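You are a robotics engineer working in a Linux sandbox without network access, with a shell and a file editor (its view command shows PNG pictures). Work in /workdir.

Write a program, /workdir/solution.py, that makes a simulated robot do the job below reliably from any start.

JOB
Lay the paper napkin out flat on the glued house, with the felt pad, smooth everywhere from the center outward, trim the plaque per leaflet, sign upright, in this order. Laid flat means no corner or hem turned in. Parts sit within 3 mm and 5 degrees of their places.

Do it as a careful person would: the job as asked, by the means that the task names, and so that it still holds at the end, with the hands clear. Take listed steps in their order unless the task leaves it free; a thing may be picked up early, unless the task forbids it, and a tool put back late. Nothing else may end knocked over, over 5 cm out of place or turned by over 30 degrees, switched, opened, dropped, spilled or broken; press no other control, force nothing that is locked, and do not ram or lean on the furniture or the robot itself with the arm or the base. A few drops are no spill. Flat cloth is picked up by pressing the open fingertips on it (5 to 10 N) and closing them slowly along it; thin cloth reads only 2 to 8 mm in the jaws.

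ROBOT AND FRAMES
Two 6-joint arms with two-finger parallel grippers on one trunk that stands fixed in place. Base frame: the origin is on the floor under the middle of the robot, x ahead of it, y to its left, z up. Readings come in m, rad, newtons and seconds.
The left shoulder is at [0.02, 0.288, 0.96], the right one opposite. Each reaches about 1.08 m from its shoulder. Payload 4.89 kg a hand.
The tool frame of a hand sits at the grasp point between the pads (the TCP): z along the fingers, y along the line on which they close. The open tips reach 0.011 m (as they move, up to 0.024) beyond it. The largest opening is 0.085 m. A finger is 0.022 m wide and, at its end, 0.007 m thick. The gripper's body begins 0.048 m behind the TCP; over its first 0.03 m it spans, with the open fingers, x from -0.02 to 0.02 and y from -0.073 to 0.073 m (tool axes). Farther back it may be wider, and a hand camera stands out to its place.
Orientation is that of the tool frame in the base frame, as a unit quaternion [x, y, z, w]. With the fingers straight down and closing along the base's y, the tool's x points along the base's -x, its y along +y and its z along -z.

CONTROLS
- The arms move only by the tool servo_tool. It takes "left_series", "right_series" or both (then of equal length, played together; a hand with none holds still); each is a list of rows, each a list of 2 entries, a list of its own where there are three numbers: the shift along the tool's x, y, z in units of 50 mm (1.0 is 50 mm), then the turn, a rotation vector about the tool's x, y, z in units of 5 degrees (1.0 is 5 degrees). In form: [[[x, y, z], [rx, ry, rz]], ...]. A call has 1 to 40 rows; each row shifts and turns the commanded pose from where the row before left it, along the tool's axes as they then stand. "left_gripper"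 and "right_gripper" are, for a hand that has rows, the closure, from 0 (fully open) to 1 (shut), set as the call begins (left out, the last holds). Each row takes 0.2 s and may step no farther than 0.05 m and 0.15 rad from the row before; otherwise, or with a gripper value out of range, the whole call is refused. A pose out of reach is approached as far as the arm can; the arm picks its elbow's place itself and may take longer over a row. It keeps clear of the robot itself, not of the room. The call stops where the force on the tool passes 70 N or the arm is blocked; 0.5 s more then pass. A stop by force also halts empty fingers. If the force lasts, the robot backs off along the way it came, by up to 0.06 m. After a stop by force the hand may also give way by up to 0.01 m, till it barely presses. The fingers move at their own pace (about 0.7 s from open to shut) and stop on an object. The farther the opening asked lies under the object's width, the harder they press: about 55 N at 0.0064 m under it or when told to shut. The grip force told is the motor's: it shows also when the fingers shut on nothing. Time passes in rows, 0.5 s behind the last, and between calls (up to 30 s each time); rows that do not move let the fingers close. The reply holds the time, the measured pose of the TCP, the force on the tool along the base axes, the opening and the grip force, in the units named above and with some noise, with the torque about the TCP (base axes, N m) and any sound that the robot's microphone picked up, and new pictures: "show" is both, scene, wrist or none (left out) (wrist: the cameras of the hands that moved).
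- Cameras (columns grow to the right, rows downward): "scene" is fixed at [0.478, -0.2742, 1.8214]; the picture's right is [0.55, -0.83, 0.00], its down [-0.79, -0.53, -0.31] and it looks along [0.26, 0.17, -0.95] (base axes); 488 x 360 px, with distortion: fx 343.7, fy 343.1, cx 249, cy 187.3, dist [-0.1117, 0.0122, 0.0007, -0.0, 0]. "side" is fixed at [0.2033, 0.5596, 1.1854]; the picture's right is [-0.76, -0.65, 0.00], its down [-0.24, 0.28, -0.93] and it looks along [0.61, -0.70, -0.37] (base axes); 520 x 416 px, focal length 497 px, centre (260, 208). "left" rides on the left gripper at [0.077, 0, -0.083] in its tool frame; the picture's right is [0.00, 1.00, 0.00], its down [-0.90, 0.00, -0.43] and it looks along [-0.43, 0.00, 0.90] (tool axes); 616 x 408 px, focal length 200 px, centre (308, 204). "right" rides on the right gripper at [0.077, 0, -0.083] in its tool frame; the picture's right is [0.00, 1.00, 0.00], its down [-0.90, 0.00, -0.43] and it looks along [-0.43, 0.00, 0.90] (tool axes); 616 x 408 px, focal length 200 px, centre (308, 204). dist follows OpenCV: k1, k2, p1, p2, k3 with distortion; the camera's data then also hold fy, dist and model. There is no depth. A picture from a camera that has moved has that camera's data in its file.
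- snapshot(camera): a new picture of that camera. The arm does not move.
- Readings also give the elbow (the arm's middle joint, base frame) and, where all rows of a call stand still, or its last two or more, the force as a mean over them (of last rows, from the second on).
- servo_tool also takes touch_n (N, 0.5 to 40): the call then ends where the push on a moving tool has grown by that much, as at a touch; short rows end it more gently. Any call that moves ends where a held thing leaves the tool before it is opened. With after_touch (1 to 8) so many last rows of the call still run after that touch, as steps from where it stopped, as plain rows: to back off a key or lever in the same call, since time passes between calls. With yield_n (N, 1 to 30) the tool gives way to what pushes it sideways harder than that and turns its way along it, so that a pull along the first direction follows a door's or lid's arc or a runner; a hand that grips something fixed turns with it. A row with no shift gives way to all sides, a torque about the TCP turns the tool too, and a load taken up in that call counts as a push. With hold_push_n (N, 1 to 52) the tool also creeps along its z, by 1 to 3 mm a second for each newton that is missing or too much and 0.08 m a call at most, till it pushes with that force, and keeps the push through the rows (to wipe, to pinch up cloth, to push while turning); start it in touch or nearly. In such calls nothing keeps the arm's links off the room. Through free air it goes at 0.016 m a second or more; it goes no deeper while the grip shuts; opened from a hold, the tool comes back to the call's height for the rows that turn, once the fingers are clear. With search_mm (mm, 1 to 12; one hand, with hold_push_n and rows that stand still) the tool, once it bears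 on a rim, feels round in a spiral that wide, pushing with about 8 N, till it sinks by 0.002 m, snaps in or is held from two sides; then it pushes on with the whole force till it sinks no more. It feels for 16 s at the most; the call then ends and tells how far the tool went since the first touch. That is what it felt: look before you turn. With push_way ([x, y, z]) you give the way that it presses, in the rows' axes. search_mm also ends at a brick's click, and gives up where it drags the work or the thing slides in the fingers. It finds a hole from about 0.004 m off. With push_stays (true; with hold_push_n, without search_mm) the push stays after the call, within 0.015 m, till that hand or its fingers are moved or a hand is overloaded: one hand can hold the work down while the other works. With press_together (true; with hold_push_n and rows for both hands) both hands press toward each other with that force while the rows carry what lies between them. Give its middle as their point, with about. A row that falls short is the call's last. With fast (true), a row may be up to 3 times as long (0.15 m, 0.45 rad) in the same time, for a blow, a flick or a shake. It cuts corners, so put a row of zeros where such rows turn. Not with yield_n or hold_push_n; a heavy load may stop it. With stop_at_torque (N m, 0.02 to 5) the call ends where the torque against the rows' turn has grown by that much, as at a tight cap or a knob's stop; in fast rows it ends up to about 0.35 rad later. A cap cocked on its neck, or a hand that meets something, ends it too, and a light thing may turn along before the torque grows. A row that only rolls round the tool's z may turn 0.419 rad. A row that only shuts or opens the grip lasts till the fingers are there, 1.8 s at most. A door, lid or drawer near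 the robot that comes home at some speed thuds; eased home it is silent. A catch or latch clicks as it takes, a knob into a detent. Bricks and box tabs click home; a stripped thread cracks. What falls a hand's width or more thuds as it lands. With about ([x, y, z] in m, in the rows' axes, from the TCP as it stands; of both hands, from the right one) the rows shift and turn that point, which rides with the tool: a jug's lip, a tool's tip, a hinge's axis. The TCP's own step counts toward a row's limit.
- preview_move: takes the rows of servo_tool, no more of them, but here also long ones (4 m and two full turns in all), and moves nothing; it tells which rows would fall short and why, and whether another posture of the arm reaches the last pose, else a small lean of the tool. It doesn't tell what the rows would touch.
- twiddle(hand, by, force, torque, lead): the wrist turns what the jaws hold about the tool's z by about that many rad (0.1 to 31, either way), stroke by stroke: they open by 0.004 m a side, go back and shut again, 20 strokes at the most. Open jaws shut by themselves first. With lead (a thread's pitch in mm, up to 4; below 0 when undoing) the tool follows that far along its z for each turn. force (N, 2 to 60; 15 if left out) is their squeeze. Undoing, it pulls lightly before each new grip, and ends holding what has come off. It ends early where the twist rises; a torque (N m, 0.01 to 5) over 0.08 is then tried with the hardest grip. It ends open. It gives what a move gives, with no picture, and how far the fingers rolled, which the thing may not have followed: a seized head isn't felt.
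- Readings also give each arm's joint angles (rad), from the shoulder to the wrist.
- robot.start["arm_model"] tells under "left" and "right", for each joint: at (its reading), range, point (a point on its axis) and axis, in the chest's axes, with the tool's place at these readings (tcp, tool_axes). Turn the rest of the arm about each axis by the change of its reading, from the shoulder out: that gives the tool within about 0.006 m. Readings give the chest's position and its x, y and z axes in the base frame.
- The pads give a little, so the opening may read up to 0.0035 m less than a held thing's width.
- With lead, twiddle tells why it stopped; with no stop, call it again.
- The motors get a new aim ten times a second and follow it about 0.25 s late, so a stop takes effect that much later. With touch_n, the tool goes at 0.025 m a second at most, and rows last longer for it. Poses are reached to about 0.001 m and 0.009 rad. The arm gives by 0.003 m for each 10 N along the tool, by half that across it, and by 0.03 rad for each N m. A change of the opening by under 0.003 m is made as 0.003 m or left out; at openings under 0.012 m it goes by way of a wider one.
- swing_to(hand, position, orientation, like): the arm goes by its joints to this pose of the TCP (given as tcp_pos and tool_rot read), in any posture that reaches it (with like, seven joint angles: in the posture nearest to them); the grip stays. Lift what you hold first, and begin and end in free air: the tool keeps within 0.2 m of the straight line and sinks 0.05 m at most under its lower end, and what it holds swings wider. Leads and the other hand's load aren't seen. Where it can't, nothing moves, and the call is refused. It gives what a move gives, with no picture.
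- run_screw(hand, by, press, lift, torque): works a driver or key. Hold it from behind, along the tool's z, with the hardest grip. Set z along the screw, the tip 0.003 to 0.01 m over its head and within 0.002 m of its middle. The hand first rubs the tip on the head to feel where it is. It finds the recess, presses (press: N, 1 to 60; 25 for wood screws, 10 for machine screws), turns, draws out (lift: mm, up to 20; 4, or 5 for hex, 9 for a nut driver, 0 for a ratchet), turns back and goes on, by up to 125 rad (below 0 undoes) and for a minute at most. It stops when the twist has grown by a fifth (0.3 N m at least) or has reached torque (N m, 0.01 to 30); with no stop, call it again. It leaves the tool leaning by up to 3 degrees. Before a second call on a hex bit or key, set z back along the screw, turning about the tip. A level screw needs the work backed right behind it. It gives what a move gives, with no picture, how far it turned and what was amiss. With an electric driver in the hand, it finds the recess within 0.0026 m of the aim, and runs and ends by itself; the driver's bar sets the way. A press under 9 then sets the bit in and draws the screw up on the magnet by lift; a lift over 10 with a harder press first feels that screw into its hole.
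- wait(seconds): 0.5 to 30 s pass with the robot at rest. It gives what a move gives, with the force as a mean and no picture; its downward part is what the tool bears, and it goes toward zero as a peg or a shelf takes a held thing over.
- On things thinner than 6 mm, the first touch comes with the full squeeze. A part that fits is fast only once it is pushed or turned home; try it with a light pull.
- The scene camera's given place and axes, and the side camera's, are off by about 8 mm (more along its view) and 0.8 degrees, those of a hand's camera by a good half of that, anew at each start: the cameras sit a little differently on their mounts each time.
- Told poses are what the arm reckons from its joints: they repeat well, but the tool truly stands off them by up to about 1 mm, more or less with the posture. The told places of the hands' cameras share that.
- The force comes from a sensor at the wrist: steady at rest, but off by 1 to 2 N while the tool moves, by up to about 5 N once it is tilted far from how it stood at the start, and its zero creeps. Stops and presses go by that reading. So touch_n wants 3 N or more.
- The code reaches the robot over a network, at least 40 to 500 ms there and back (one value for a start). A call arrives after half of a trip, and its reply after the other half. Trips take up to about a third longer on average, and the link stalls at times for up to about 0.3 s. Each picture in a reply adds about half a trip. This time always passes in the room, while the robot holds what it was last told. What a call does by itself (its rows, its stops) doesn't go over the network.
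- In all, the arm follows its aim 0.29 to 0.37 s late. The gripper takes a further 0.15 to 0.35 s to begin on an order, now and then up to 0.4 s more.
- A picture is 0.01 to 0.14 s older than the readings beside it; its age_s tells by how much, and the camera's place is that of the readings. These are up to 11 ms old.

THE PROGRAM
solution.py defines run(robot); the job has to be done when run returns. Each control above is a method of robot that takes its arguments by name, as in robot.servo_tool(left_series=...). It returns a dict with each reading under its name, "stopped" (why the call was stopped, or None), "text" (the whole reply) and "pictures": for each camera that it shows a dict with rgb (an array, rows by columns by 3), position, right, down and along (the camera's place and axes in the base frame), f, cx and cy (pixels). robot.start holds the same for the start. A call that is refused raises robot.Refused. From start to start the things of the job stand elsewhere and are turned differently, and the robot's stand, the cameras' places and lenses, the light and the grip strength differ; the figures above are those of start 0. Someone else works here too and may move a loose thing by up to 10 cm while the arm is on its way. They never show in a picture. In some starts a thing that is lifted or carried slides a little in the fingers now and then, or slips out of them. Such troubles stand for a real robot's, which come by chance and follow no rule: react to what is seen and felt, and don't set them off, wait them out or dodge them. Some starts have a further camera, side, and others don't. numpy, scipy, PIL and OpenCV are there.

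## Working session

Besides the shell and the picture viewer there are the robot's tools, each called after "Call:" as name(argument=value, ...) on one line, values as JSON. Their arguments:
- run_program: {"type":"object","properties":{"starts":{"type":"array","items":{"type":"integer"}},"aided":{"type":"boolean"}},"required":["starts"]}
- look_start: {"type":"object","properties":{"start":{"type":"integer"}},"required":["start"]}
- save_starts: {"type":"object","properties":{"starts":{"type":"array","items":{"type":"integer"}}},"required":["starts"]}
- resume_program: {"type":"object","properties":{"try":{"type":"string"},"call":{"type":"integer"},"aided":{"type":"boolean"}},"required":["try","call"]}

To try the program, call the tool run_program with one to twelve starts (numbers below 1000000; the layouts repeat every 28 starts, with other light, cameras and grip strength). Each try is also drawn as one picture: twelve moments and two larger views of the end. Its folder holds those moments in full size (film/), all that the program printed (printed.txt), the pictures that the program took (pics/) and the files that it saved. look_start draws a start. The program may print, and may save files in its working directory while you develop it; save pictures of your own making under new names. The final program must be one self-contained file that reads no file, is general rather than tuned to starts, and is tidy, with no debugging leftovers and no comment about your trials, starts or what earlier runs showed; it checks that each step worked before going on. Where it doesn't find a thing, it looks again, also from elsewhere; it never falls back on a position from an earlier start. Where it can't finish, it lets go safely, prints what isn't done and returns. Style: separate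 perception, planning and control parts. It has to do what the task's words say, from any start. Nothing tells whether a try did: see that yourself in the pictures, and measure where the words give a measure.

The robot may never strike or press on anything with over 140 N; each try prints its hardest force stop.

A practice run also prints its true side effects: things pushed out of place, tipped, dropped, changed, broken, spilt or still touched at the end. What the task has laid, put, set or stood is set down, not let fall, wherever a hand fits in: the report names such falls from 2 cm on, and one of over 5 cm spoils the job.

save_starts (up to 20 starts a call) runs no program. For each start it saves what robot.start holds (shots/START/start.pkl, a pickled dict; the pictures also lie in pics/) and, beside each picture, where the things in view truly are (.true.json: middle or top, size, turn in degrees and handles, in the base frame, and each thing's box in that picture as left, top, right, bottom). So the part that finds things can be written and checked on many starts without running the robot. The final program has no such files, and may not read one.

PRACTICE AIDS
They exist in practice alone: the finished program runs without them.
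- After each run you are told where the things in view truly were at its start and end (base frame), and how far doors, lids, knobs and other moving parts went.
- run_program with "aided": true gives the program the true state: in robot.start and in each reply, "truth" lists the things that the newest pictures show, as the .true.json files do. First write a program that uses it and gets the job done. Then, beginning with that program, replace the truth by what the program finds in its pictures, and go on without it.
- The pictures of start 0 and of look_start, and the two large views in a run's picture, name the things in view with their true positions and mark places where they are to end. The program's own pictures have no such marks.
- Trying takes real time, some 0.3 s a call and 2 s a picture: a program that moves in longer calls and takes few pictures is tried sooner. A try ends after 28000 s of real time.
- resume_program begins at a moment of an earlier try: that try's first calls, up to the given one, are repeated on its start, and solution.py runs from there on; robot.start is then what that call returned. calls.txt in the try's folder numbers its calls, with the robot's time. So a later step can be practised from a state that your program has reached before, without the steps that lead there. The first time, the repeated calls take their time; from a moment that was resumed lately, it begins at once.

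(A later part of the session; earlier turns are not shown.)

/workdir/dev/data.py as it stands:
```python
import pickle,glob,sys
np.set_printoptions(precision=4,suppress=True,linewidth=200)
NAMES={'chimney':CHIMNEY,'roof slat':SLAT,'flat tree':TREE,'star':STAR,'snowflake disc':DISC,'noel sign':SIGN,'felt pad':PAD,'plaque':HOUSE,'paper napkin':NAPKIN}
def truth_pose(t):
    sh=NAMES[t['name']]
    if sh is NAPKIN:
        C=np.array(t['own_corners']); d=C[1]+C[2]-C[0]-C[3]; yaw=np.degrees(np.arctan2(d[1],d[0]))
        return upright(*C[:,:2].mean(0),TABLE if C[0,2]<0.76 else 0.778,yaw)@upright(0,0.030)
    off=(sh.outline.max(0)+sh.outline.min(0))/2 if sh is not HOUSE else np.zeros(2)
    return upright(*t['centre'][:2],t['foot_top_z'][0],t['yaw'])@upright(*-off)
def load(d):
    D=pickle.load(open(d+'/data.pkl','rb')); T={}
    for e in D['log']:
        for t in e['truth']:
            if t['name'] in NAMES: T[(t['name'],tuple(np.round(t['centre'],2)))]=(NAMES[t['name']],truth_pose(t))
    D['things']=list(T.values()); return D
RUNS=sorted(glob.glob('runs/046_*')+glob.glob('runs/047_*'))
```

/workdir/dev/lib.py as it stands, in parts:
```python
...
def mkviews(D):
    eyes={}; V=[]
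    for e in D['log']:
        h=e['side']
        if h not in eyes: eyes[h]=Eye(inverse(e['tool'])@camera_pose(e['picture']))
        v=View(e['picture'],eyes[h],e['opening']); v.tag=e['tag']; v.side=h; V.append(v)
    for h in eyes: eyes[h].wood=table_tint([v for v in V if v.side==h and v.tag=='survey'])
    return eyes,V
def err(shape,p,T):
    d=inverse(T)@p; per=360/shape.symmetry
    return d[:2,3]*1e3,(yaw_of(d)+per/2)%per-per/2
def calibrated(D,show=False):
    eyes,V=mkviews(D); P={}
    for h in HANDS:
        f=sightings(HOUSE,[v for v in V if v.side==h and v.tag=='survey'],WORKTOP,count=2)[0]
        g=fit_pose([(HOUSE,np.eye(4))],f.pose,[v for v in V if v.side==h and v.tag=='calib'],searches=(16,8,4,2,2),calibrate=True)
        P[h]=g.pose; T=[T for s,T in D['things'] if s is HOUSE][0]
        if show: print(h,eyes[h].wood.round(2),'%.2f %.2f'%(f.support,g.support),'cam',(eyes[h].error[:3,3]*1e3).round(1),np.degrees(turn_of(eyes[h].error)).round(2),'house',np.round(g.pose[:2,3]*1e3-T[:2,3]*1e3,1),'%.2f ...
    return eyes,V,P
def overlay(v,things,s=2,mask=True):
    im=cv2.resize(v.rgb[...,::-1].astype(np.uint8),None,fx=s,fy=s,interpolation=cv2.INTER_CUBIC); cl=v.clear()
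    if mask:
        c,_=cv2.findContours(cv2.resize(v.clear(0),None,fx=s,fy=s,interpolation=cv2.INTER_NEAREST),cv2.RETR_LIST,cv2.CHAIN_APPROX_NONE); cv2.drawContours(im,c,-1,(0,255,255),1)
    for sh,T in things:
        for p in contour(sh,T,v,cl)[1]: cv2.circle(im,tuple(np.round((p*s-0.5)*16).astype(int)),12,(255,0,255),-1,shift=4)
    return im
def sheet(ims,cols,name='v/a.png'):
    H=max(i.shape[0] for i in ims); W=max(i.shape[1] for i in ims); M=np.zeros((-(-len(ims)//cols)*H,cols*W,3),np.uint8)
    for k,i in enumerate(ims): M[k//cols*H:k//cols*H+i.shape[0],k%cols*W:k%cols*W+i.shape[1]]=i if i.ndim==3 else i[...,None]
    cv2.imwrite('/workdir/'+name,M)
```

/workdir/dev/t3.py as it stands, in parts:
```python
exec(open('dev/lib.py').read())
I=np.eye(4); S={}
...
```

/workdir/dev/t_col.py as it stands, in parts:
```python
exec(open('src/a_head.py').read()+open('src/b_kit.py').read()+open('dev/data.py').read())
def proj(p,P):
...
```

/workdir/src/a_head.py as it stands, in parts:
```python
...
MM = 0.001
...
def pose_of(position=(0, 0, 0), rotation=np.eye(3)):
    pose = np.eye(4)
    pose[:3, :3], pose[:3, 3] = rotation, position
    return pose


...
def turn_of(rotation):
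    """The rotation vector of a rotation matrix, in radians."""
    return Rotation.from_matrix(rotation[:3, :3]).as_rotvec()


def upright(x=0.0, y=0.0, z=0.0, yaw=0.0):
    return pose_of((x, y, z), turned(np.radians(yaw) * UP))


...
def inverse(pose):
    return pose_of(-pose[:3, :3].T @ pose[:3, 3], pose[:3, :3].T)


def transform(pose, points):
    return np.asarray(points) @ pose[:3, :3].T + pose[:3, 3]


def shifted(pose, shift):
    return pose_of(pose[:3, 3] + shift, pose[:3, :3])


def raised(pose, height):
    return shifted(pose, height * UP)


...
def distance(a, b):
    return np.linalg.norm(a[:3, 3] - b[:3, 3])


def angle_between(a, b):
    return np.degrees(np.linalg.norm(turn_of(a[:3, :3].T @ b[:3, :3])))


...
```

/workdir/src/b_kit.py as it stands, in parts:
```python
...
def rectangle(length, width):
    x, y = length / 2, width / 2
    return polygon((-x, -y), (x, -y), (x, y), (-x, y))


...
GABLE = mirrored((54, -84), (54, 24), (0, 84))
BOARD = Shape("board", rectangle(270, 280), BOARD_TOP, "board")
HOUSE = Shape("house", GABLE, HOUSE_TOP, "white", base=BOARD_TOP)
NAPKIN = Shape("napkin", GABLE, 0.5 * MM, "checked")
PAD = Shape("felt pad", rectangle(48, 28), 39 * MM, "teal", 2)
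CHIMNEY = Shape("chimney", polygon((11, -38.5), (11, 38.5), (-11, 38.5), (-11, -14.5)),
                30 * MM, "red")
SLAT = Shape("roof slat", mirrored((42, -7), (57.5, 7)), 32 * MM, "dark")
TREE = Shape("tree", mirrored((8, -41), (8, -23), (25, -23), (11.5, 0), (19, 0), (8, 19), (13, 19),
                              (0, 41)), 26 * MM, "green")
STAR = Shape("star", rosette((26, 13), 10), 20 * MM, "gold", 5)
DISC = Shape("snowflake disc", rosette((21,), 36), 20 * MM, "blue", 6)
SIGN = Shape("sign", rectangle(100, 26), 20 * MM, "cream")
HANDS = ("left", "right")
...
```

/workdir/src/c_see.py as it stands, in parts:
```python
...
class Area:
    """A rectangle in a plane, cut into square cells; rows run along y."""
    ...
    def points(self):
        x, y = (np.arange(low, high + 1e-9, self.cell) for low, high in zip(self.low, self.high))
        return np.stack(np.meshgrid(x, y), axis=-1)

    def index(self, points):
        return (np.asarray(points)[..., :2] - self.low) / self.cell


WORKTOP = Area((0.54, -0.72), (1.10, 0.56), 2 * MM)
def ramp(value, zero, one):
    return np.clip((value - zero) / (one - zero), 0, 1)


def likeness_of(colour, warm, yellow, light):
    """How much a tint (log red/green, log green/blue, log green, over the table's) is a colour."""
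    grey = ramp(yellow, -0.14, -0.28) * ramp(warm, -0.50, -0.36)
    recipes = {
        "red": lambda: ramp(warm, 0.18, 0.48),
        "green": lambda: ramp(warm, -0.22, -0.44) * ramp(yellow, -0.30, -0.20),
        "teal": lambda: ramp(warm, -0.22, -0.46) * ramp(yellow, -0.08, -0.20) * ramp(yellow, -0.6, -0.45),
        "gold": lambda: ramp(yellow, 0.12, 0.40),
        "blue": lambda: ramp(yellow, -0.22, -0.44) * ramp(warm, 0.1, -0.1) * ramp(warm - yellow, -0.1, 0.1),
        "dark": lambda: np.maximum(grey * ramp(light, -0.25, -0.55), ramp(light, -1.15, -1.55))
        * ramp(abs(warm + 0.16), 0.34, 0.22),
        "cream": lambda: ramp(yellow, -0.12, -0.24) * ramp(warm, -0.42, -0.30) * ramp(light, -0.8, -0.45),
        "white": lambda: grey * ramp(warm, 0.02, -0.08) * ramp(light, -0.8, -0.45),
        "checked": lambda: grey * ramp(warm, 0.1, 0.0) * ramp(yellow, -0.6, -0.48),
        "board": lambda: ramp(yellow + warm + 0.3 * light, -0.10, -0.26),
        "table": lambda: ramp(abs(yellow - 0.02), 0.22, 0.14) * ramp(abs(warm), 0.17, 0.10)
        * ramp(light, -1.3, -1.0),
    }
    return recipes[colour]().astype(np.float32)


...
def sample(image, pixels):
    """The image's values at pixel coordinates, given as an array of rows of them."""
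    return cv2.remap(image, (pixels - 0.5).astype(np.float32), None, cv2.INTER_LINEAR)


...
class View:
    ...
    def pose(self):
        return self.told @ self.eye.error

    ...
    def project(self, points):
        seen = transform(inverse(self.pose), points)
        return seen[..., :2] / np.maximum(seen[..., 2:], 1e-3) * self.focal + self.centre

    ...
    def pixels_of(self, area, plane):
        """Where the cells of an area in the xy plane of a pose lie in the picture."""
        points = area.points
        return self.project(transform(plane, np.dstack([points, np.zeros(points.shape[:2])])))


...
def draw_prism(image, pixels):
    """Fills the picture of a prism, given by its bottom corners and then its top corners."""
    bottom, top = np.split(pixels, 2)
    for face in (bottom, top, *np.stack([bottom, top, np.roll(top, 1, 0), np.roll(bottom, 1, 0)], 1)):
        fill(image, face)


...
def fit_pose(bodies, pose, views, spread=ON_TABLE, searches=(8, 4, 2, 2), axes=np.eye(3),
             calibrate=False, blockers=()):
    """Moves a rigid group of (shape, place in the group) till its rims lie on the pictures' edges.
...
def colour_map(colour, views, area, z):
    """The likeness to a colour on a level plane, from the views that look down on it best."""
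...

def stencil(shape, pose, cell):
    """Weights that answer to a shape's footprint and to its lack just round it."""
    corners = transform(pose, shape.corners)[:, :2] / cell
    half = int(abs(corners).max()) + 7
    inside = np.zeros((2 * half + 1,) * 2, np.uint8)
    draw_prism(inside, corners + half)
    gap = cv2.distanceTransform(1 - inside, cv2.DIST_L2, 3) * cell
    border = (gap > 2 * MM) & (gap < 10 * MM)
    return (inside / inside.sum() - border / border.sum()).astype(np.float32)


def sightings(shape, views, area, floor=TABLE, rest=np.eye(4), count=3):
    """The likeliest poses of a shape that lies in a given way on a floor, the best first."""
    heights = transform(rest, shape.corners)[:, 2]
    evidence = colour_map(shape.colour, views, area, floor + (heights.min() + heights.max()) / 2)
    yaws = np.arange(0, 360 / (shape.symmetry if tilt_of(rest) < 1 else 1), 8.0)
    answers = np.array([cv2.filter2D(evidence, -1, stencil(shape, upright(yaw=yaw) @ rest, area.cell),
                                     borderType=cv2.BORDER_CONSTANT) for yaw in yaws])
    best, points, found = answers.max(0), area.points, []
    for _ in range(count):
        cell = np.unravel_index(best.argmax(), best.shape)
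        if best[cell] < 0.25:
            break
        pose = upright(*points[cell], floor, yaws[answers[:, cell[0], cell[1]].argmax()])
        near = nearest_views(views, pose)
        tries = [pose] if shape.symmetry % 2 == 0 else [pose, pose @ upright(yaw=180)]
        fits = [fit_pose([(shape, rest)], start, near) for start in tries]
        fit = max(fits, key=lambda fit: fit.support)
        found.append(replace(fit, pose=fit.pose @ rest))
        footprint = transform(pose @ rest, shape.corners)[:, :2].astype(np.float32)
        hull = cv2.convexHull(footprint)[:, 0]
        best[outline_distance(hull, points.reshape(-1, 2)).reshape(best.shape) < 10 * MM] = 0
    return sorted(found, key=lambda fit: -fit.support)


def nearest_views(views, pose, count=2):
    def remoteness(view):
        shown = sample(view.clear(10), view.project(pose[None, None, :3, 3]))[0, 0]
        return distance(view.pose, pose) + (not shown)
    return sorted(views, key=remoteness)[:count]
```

```bash
cd /workdir; python3 - <<'E'
s=open('src/b_kit.py').read()
s=s.replace("rectangle(270, 280)","rectangle(268.5, 278.5)")
open('src/b_kit.py','w').write(s)
s=open('src/c_see.py').read()
s=s.replace("ramp(yellow + warm + 0.3 * light, -0.10, -0.26)","ramp(yellow + warm + 0.3 * light, 0.05, -0.45)")
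old=s[s.index("    best, points, found = answers.max(0)"):s.index("        fit = max(fits, key")]
new='''    best, points, found = answers.max(0), area.points, []
    for _ in range(count):
        row, column = np.unravel_index(best.argmax(), best.shape)
        if best[row, column] < 0.25:
            break
        window = np.s_[max(row - 8, 0):row + 9, max(column - 8, 0):column + 9]
        by_yaw = answers[(slice(None), *window)].reshape(len(yaws), -1)
        peaks = by_yaw.max(1)
        peaks[peaks < ndimage.maximum_filter1d(peaks, 5, mode="wrap")] = 0
        starts = [upright(*points[window].reshape(-1, 2)[by_yaw[k].argmax()], floor, yaws[k])
                  for k in np.argsort(-peaks)[:4] if peaks[k] > 0.7 * peaks.max()]
        near = nearest_views(views, starts[0])
        fits = [fit_pose([(shape, rest)], start, near) for start in starts]
'''
s=s.replace(old,new).replace("transform(pose @ rest, shape.corners)[:, :2].astype","transform(starts[0] @ rest, shape.corners)[:, :2].astype")
open('src/c_see.py','w').write(s)
s=open('dev/lib.py').read()
old=s[s.index("def calibrated"):s.index("def overlay")]
new='''def calibrated(D,show=False):
    eyes,V=mkviews(D); P={}; I=np.eye(4)
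    f=sightings(HOUSE,[v for v in V if v.tag=='survey'],WORKTOP,count=2)[0]
    for h in HANDS:
        g=fit_pose([(HOUSE,I)],f.pose,[v for v in V if v.side==h and v.tag=='calib'],searches=(16,8,4,2),calibrate=True)
        g=fit_pose([(HOUSE,I),(BOARD,I)],g.pose,[v for v in V if v.side==h and v.tag in('calib','survey')],searches=(4,2,2),calibrate=True)
        P[h]=g.pose; T=[T for s,T in D['things'] if s is HOUSE][0]
        if show: print(h,eyes[h].wood.round(2),'%.2f %.2f'%(f.support,g.support),'cam',(eyes[h].error[:3,3]*1e3).round(1),np.degrees(turn_of(eyes[h].error)).round(2),'house',np.round(g.pose[:2,3]*1e3-T[:2,3]*1e3,1),'%.2f'%err(HOUSE,g.pose,T)[1])
    return eyes,V,P
def cached(d):
    import os
    if not os.path.exists(d+'/cal.pkl'):
        D=load(d); eyes,V,P=calibrated(D); pickle.dump(({h:eyes[h].error for h in eyes},P),open(d+'/cal.pkl','wb'))
    D=load(d); eyes,V=mkviews(D); E,P=pickle.load(open(d+'/cal.pkl','rb'))
    for h in eyes: eyes[h].error=E[h]
    return D,eyes,V,P
'''
open('dev/lib.py','w').write(s.replace(old,new))
E
cat > dev/t4.py <<'E'
exec(open('dev/lib.py').read())
for d in RUNS:
    D=load(d); eyes,V,P=calibrated(D,True)
D,eyes,V,P=cached(RUNS[7]); S=[v for v in V if v.tag=='survey']
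ims=[]
for c in ('red','green','teal','gold','blue','dark','cream','white','checked','board','table'):
    m=(colour_map(c,S,WORKTOP,0.753)*255).astype(np.uint8); m=np.ascontiguousarray(m.T[::-1,::-1]); cv2.putText(m,c,(5,15),0,0.6,200,2); ims.append(m)
sheet(ims,3)
E
python3 dev/t4.py
```

```text
left [0.29 0.37] 0.47 0.52 cam [ 0.5  1.2 -0.6] [-0.33 -0.47 -0.09] house [0.  0.8] -0.03
right [0.27 0.38] 0.47 0.48 cam [ 3.1  1.8 -6.2] [-0.48 -0.35  0.31] house [0.2 0.6] -0.17
left [0.22 0.35] 0.67 0.54 cam [-4.3  0.9 -0. ] [ 0.43 -0.54  0.04] house [ 0.4 -0.4] -0.38
right [0.2  0.35] 0.67 0.50 cam [ 2.9 -3.8 -1.3] [-0.1   0.19  0.24] house [-1.  -0.2] -0.39
left [0.23 0.36] 0.86 0.52 cam [-3.5  2.6  1.3] [-0.26 -0.11  0.41] house [0.4 0.2] -0.49
right [0.24 0.36] 0.86 0.49 cam [3.3 4.  1.2] [-0.23  0.06 -0.24] house [ 0.8 -2.2] -0.43
left [0.22 0.33] 0.79 0.54 cam [ 6.9 -0.9 -9. ] [ 0.14 -0.05 -0.03] house [1.1 0.2] -0.43
right [0.16 0.3 ] 0.79 0.55 cam [-2.3  0.5  4. ] [0.25 0.33 0.01] house [ 0.3 -1.3] -0.45
left [0.24 0.37] 0.65 0.55 cam [-3.9  4.8  4.3] [0.07 0.49 0.07] house [ 0.3 -1.1] 0.32
right [0.24 0.36] 0.65 0.50 cam [-0.4 -5.5 -2.2] [-0.47  0.44 -0.2 ] house [-1.9 -0.2] 0.37
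left [0.19 0.3 ] 0.45 0.54 cam [-5.4  4.8  1.7] [ 0.17 -0.13  0.  ] house [ 0.2 -1.2] 0.45
right [0.2 0.3] 0.45 0.49 cam [-4.  -1.1 -0.8] [-0.01  0.67 -0.13] house [-0.9 -1.1] 0.33
left [0.2  0.31] 0.68 0.56 cam [-1.  -1.3  3.5] [ 0.11 -0.2  -0.06] house [1.3 0.4] -0.13
right [0.23 0.32] 0.68 0.50 cam [2.9 1.1 4.3] [ 0.26 -0.1  -0.12] house [ 0.4 -2. ] -0.22
left [0.23 0.31] 0.82 0.57 cam [ 2.3  1.3 -2.2] [-0.02 -0.34  0.11] house [-1.7  1.1] -0.07
right [0.2 0.3] 0.82 0.54 cam [-0.1 -1.9  5.1] [-0.45  0.04  0.13] house [0.5 1.3] -0.09
left [0.23 0.35] 0.59 0.54 cam [-3.1 -0.1 -5.7] [ 0.3  -0.1   0.23] house [-0.6  1.7] 0.48
right [0.23 0.35] 0.59 0.49 cam [-1.3  0.7  3.8] [-0.73 -0.38 -0.43] house [1.7 0.9] 0.36
left [0.23 0.38] 0.58 0.51 cam [-0.3  2.4 -7.4] [-0.29 -0.27 -0.35] house [-0.8 -1.5] -0.40
right [0.23 0.37] 0.58 0.43 cam [ 2.9 -0.9 -1.7] [ 0.22  0.17 -0.21] house [-2.8 -0.6] -0.40
```

View /workdir/v/a.png

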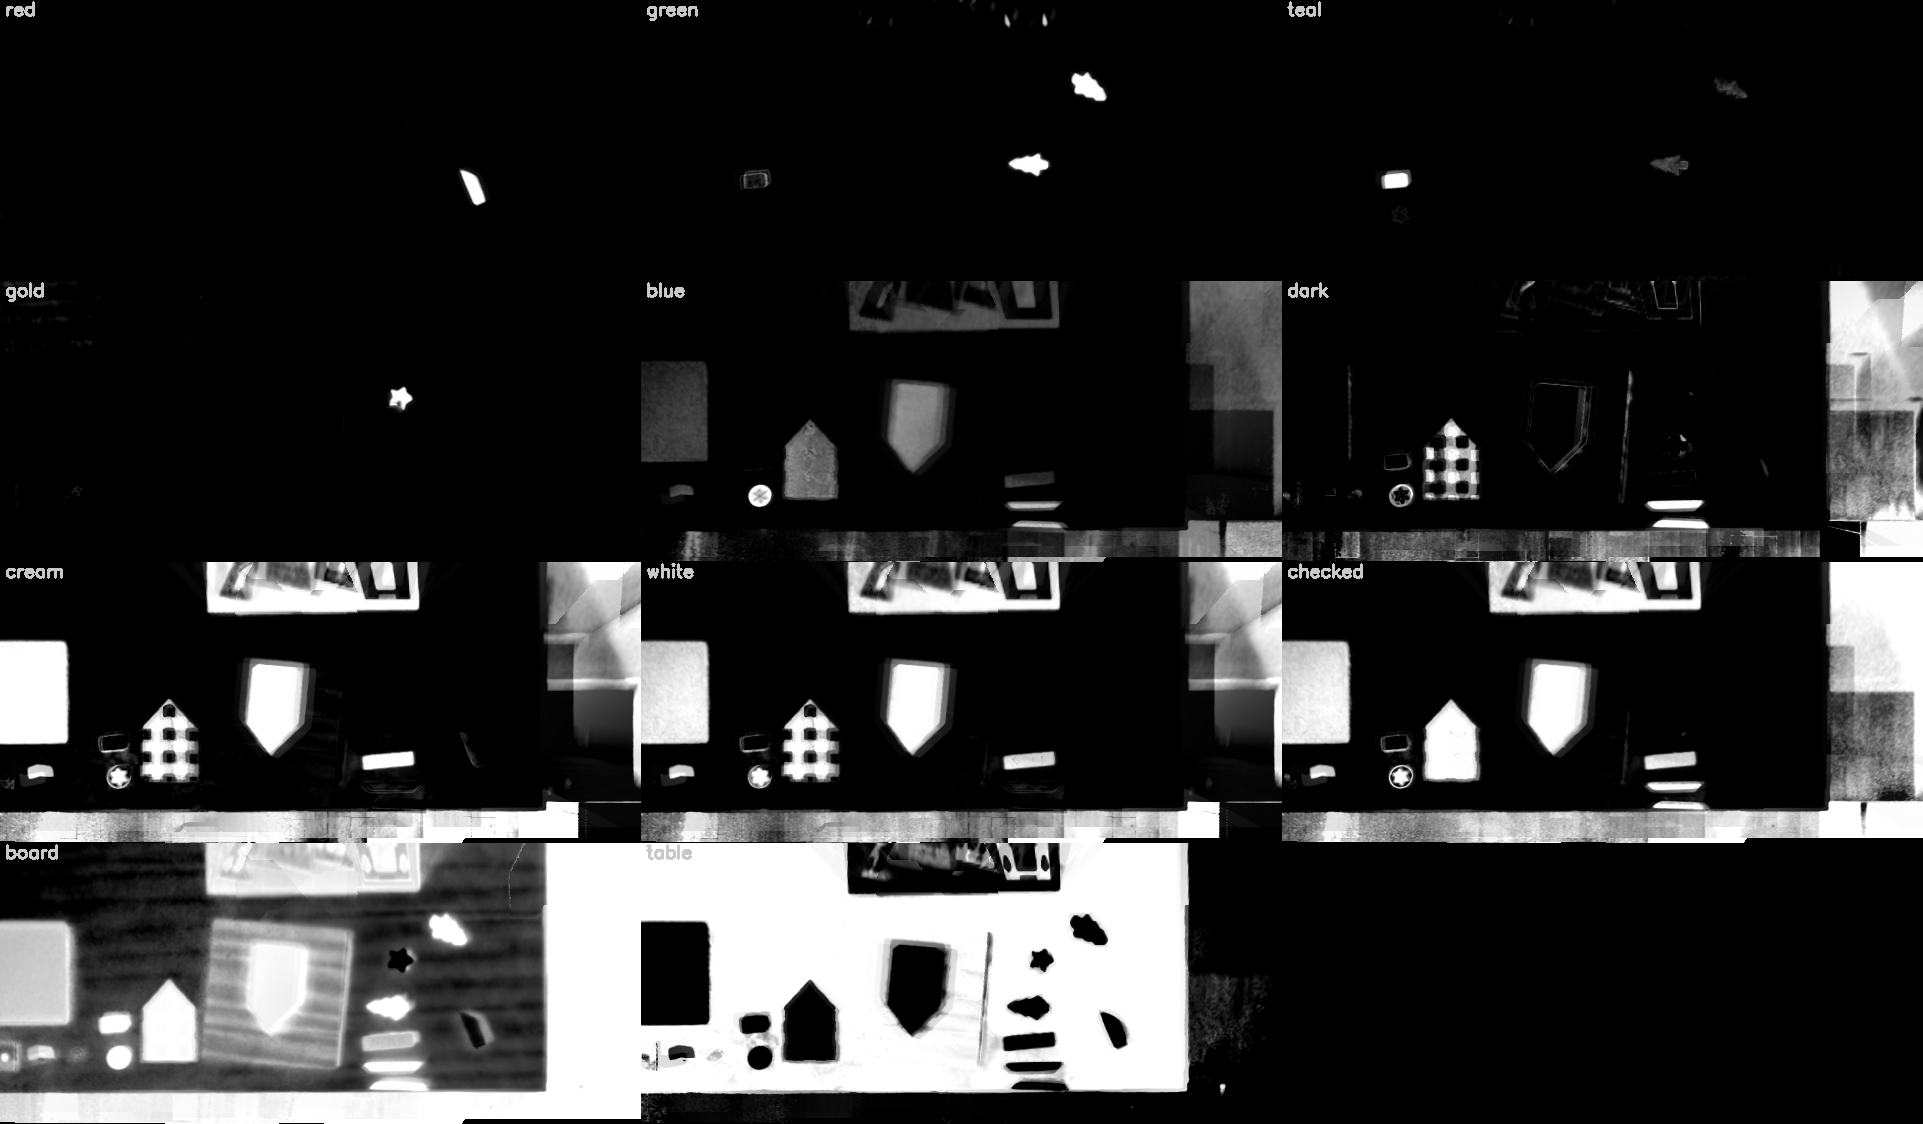

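```bash
cd /workdir; python3 - <<'E'
s=open('src/c_see.py').read()
s=s.replace("ramp(yellow + warm + 0.3 * light, 0.05, -0.45)","ramp(yellow + warm + 0.3 * light, -0.02, -0.32)")
s=s.replace("rest=np.eye(4), count=3):","rest=np.eye(4), count=3, avoid=()):").replace('''on a floor, the best first."""''','''on a floor, the best first.

    `avoid` holds the (shape, pose) of other things, which it is not to be mistaken for.
    """''')
s=s.replace('''    for _ in range(count):
        row, column''','''    for other, pose in avoid:
        best[covered(other, pose, area, 3 * MM)] = 0
    for _ in range(count):
        row, column''')
old=s[s.index("        found.append(replace(fit"):s.index("    return sorted(found")]
s=s.replace(old,'''        found.append(replace(fit, pose=fit.pose @ rest, support=fit.support * ramp(peaks.max(), -0.6, 1)))
        best[covered(shape, starts[0] @ rest, area, 10 * MM)] = 0
''')
s=s.replace('''def stencil(shape''','''def covered(shape, pose, area, margin):
    """The cells of an area that lie under a thing or within a margin of it."""
    mask = np.zeros(area.points.shape[:2], np.uint8)
    draw_prism(mask, area.index(transform(pose, shape.corners)))
    return cv2.distanceTransform(1 - mask, cv2.DIST_L2, 3) * area.cell <= margin


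def stencil(shape''')
open('src/c_see.py','w').write(s)
E
cat > dev/t5.py <<'E'
exec(open('dev/lib.py').read())
I=np.eye(4); ims=[]; ims2=[]
for d in RUNS:
    D,eyes,V,P=cached(d); S=[v for v in V if v.tag=='survey']; print(d[5:]); t=time.time(); out=[]; out2=[]
    for sh in (NAPKIN,PAD,CHIMNEY,SLAT,TREE,STAR,DISC,SIGN):
        Ts=[T for s,T in D['things'] if s is sh]
        F=sightings(sh,S,WORKTOP,count=len(Ts)+2,avoid=[(BOARD,P['left'])])
        for f in F[:len(Ts)]:
            T=min(Ts,key=lambda T:distance(T,f.pose)); e,a=err(sh,f.pose,T)
            out.append('%s %.2f %.0f %.0f'%(sh.name[:4],f.support,np.linalg.norm(e),a*(sh is not DISC)))
            C=[v for v in V if v.tag.startswith('close')]; v=min(C,key=lambda v:np.linalg.norm(v.project(f.pose[:3,3])-[308,140]))
            g=fit_pose([(sh,I)],f.pose,[v]); T2=P[v.side]@inverse([T for s,T in D['things'] if s is HOUSE][0]); T2=shifted(T,P[v.side][:3,3]-[T for s,T in D['things'] if s is HOUSE][0][:3,3]); e,a=err(sh,g.pose,T2)
            out2.append('%s %.2f %.1f,%.1f %.1f'%(sh.name[:4],g.support,*e,a*(sh is not DISC)))
            if d in RUNS[2:5]:
                c=np.round(v.project(g.pose[:3,3]+[0,0,.01])*3).astype(int); ims.append(overlay(v,[(sh,g.pose)],3,False)[max(c[1]-130,0):c[1]+130,c[0]-130:c[0]+130])
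            if sh in (SIGN,DISC) and d in RUNS[2:8]:
                p=pose_of(g.pose[:3,3],T[:3,:3]) if sh is DISC else g.pose@upright(yaw=180*(angle_between(g.pose,T)>90))
                r=0.055 if sh is SIGN else 0.025
                ims2.append(sample(v.rgb,v.pixels_of(Area((-r,-.025),(r,.025),.00025),raised(p,sh.height)))[::-1,:,::-1].astype(np.uint8))
        if len(F)>len(Ts): out[-1]+=' (%.2f)'%F[len(Ts)].support
    print(' | '.join(out),'%.1fs'%(time.time()-t)); print('    ',' | '.join(out2))
sheet(ims,7); sheet(ims2,4,'v/b.png')
E
python3 dev/t5.py
```

```text
046_start0
napk 0.82 1 -0 (0.24) | felt 0.76 2 0 | chim 0.72 1 0 (0.72) | roof 0.83 1 0 | roof 0.77 1 -0 (0.19) | tree 0.65 1 -0 | tree 0.62 1 -0 | star 0.63 0 -0 | snow 0.89 1 -0 (0.05) | sign 0.72 1 -180 (0.51) 5.1s
     napk 0.86 -0.6,0.2 0.0 | felt 0.76 0.9,-0.5 -0.2 | chim 0.96 -0.7,0.5 0.3 | roof 0.94 -0.5,-0.1 -0.0 | roof 0.71 0.1,-0.6 -0.4 | tree 0.78 -0.8,-0.1 -0.2 | tree 0.71 -0.1,-0.3 0.1 | star 0.62 -0.4,0.5 -0.2 | snow 1.00 0.2,-0.3 -0.0 | sign 1.00 1.0,-0.9 -179.7
046_start2
napk 0.84 1 0 (0.30) | felt 0.75 1 0 | chim 0.80 2 0 (0.60) | roof 0.80 1 0 | roof 0.79 1 0 (0.19) | tree 0.71 1 -1 | tree 0.55 1 1 | star 0.61 1 0 | snow 0.86 1 -0 (0.12) | sign 0.77 1 180 (0.50) 5.9s
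     napk 0.87 -0.1,0.1 -0.0 | felt 0.83 -0.6,1.0 -0.9 | chim 0.92 -0.3,0.5 0.3 | roof 0.92 -0.1,0.0 0.4 | roof 0.86 0.1,-0.3 -0.4 | tree 0.79 0.2,0.2 -0.9 | tree 0.65 0.2,-0.4 0.3 | star 0.60 0.4,-0.8 -0.1 | snow 0.99 0.2,0.3 -0.0 | sign 1.00 -0.4,0.1 179.9
047_start35
napk 0.78 1 -0 (0.19) | felt 0.69 2 -1 | chim 0.75 2 0 (0.61) | roof 0.78 3 0 | roof 0.72 2 -0 (0.06) | tree 0.64 2 0 | tree 0.60 2 0 (0.20) | star 0.48 3 -0 | snow 0.76 2 -0 (0.21) | sign 0.74 2 180 (0.37) 5.6s
     napk 0.81 -0.5,0.5 -0.0 | felt 0.72 -0.7,-0.0 0.1 | chim 0.97 -0.0,0.1 0.2 | roof 0.93 -0.3,-0.1 0.4 | roof 0.85 -0.5,-0.1 0.0 | tree 0.83 0.3,-0.7 0.4 | tree 0.70 -0.5,0.8 -0.0 | star 0.54 -0.6,0.2 -0.7 | snow 1.00 0.6,-0.3 -0.0 | sign 0.99 -0.6,0.9 -179.7
047_start37
napk 0.82 1 -0 (0.23) | felt 0.85 1 -0 | chim 0.77 1 -1 (0.65) | roof 0.78 2 -0 | roof 0.74 1 -0 (0.16) | tree 0.68 2 -0 | tree 0.61 2 -0 (0.32) | star 0.63 2 0 | snow 0.79 1 -0 (0.01) | sign 0.85 1 -0 (0.43) 5.3s
     napk 0.88 0.5,-0.1 -0.0 | felt 0.72 -0.5,0.3 0.8 | chim 0.96 0.0,0.2 -0.4 | roof 0.69 0.4,0.5 -0.1 | roof 0.92 0.4,-0.1 0.1 | tree 0.66 0.2,0.7 -0.6 | tree 0.73 0.2,0.7 -0.0 | star 0.64 0.5,0.0 -0.1 | snow 1.00 0.7,0.3 -0.0 | sign 1.00 0.8,0.0 0.2
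047_start38
napk 0.84 2 0 (0.23) | felt 0.82 2 -0 | chim 0.76 1 -0 (0.64) | roof 0.75 1 0 | roof 0.73 2 0 (0.10) | tree 0.63 2 0 | tree 0.61 1 -0 (0.23) | star 0.48 1 0 | snow 0.91 1 -0 (0.06) | sign 0.56 1 0 (0.44) 5.0s
     napk 0.88 -0.0,0.6 -0.1 | felt 0.62 -0.1,0.7 0.8 | chim 0.85 0.3,0.9 -0.3 | roof 0.92 -0.0,-0.2 0.1 | roof 0.83 -0.4,-0.5 -0.1 | tree 0.82 -0.1,-0.4 0.1 | tree 0.76 -0.5,0.9 -0.3 | star 0.51 0.2,-1.5 -0.2 | snow 1.00 0.2,-0.6 -0.0 | sign 0.84 -0.6,1.4 0.1
047_start42
napk 0.79 1 -0 (0.13) | felt 0.67 1 0 | chim 0.76 2 -1 (0.58) | roof 0.81 1 -0 | roof 0.71 1 0 (0.30) | tree 0.64 1 -0 | tree 0.61 1 0 (0.53) | star 0.66 2 0 | snow 0.66 1 0 (0.06) | sign 0.77 1 0 (0.41) 4.9s
     napk 0.85 -0.2,0.2 0.1 | felt 0.71 0.4,-0.1 -0.2 | chim 0.93 -0.6,-0.9 -0.5 | roof 0.91 0.1,0.3 -0.1 | roof 0.88 -0.1,0.5 0.2 | tree 0.83 0.2,-0.5 -0.2 | tree 0.80 -0.0,-0.4 -0.1 | star 0.54 -0.1,0.5 0.3 | snow 1.00 0.0,0.0 0.0 | sign 0.95 0.4,-1.0 0.4
047_start43
napk 0.82 1 0 (0.19) | felt 0.66 3 0 | chim 0.77 3 -0 (0.68) | roof 0.86 2 -0 | roof 0.70 2 -0 (0.32) | tree 0.58 2 -0 | tree 0.57 2 -1 (0.46) | star 0.44 3 0 | snow 0.73 2 0 (0.00) | sign 0.81 3 180 (0.49) 5.0s
     napk 0.81 0.3,-0.0 0.2 | felt 0.74 0.3,0.2 -1.5 | chim 0.97 -0.2,0.7 -0.4 | roof 0.94 -0.2,0.1 -0.4 | roof 0.81 0.2,0.1 -0.3 | tree 0.71 0.1,-0.5 -0.1 | tree 0.82 -0.1,-0.1 -0.5 | star 0.55 0.4,0.8 -0.6 | snow 1.00 0.3,-0.2 0.0 | sign 1.00 -0.9,-0.8 179.6
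047_start49
napk 0.82 2 0 (0.16) | felt 0.74 1 1 | chim 0.76 2 -0 (0.43) | roof 0.84 1 0 | roof 0.64 2 0 (0.05) | tree 0.68 1 0 | tree 0.66 2 0 (0.25) | star 0.57 1 0 | snow 0.81 2 0 (0.05) | sign 0.77 2 0 (0.42) 5.3s
     napk 0.88 0.4,0.1 0.4 | felt 0.81 -0.8,-0.3 -0.6 | chim 0.98 -0.0,0.4 -0.3 | roof 0.96 0.9,0.4 -0.0 | roof 0.94 -0.8,-1.0 0.2 | tree 0.82 -0.5,0.4 -0.3 | tree 0.74 0.7,-0.4 0.3 | star 0.62 -1.2,0.8 -0.8 | snow 1.00 -0.2,-0.1 0.0 | sign 0.94 0.7,1.2 0.2
047_start59
napk 0.80 2 0 (0.15) | felt 0.72 2 -0 | chim 0.85 2 -0 (0.61) | roof 0.81 2 -0 | roof 0.73 2 -0 (0.28) | tree 0.70 1 -1 | tree 0.59 1 -0 (0.21) | star 0.61 2 1 | snow 0.84 1 0 (0.06) | sign 0.93 1 -180 (0.41) 5.0s
     napk 0.83 0.4,-0.0 0.5 | felt 0.67 0.5,-0.9 -0.2 | chim 0.98 0.0,-0.6 -0.4 | roof 0.95 0.0,0.1 -0.2 | roof 0.84 0.3,0.3 0.0 | tree 0.77 1.0,-0.2 -0.8 | tree 0.72 -0.7,-0.2 0.1 | star 0.60 -0.1,-0.6 -0.0 | snow 1.00 -0.7,0.3 0.0 | sign 1.00 0.5,0.1 -179.6
047_start69
napk 0.81 2 0 (0.16) | felt 0.72 1 1 | chim 0.80 2 -0 (0.69) | roof 0.72 2 0 | roof 0.67 2 -0 (0.08) | tree 0.54 2 -0 | tree 0.52 2 0 | star 0.51 2 -0 | snow 0.85 2 -0 (0.08) | sign 0.73 3 180 (0.38) 5.1s
     napk 0.84 0.1,-0.1 0.4 | felt 0.79 -0.6,0.5 0.1 | chim 0.94 0.6,-0.2 -0.3 | roof 0.93 -0.3,0.6 0.5 | roof 0.52 -0.1,-0.4 -0.3 | tree 0.65 -0.8,-0.6 -0.3 | tree 0.81 -0.6,0.1 0.1 | star 0.54 0.3,1.1 -0.1 | snow 1.00 0.1,-0.8 -0.0 | sign 0.98 -0.6,1.1 179.9
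```

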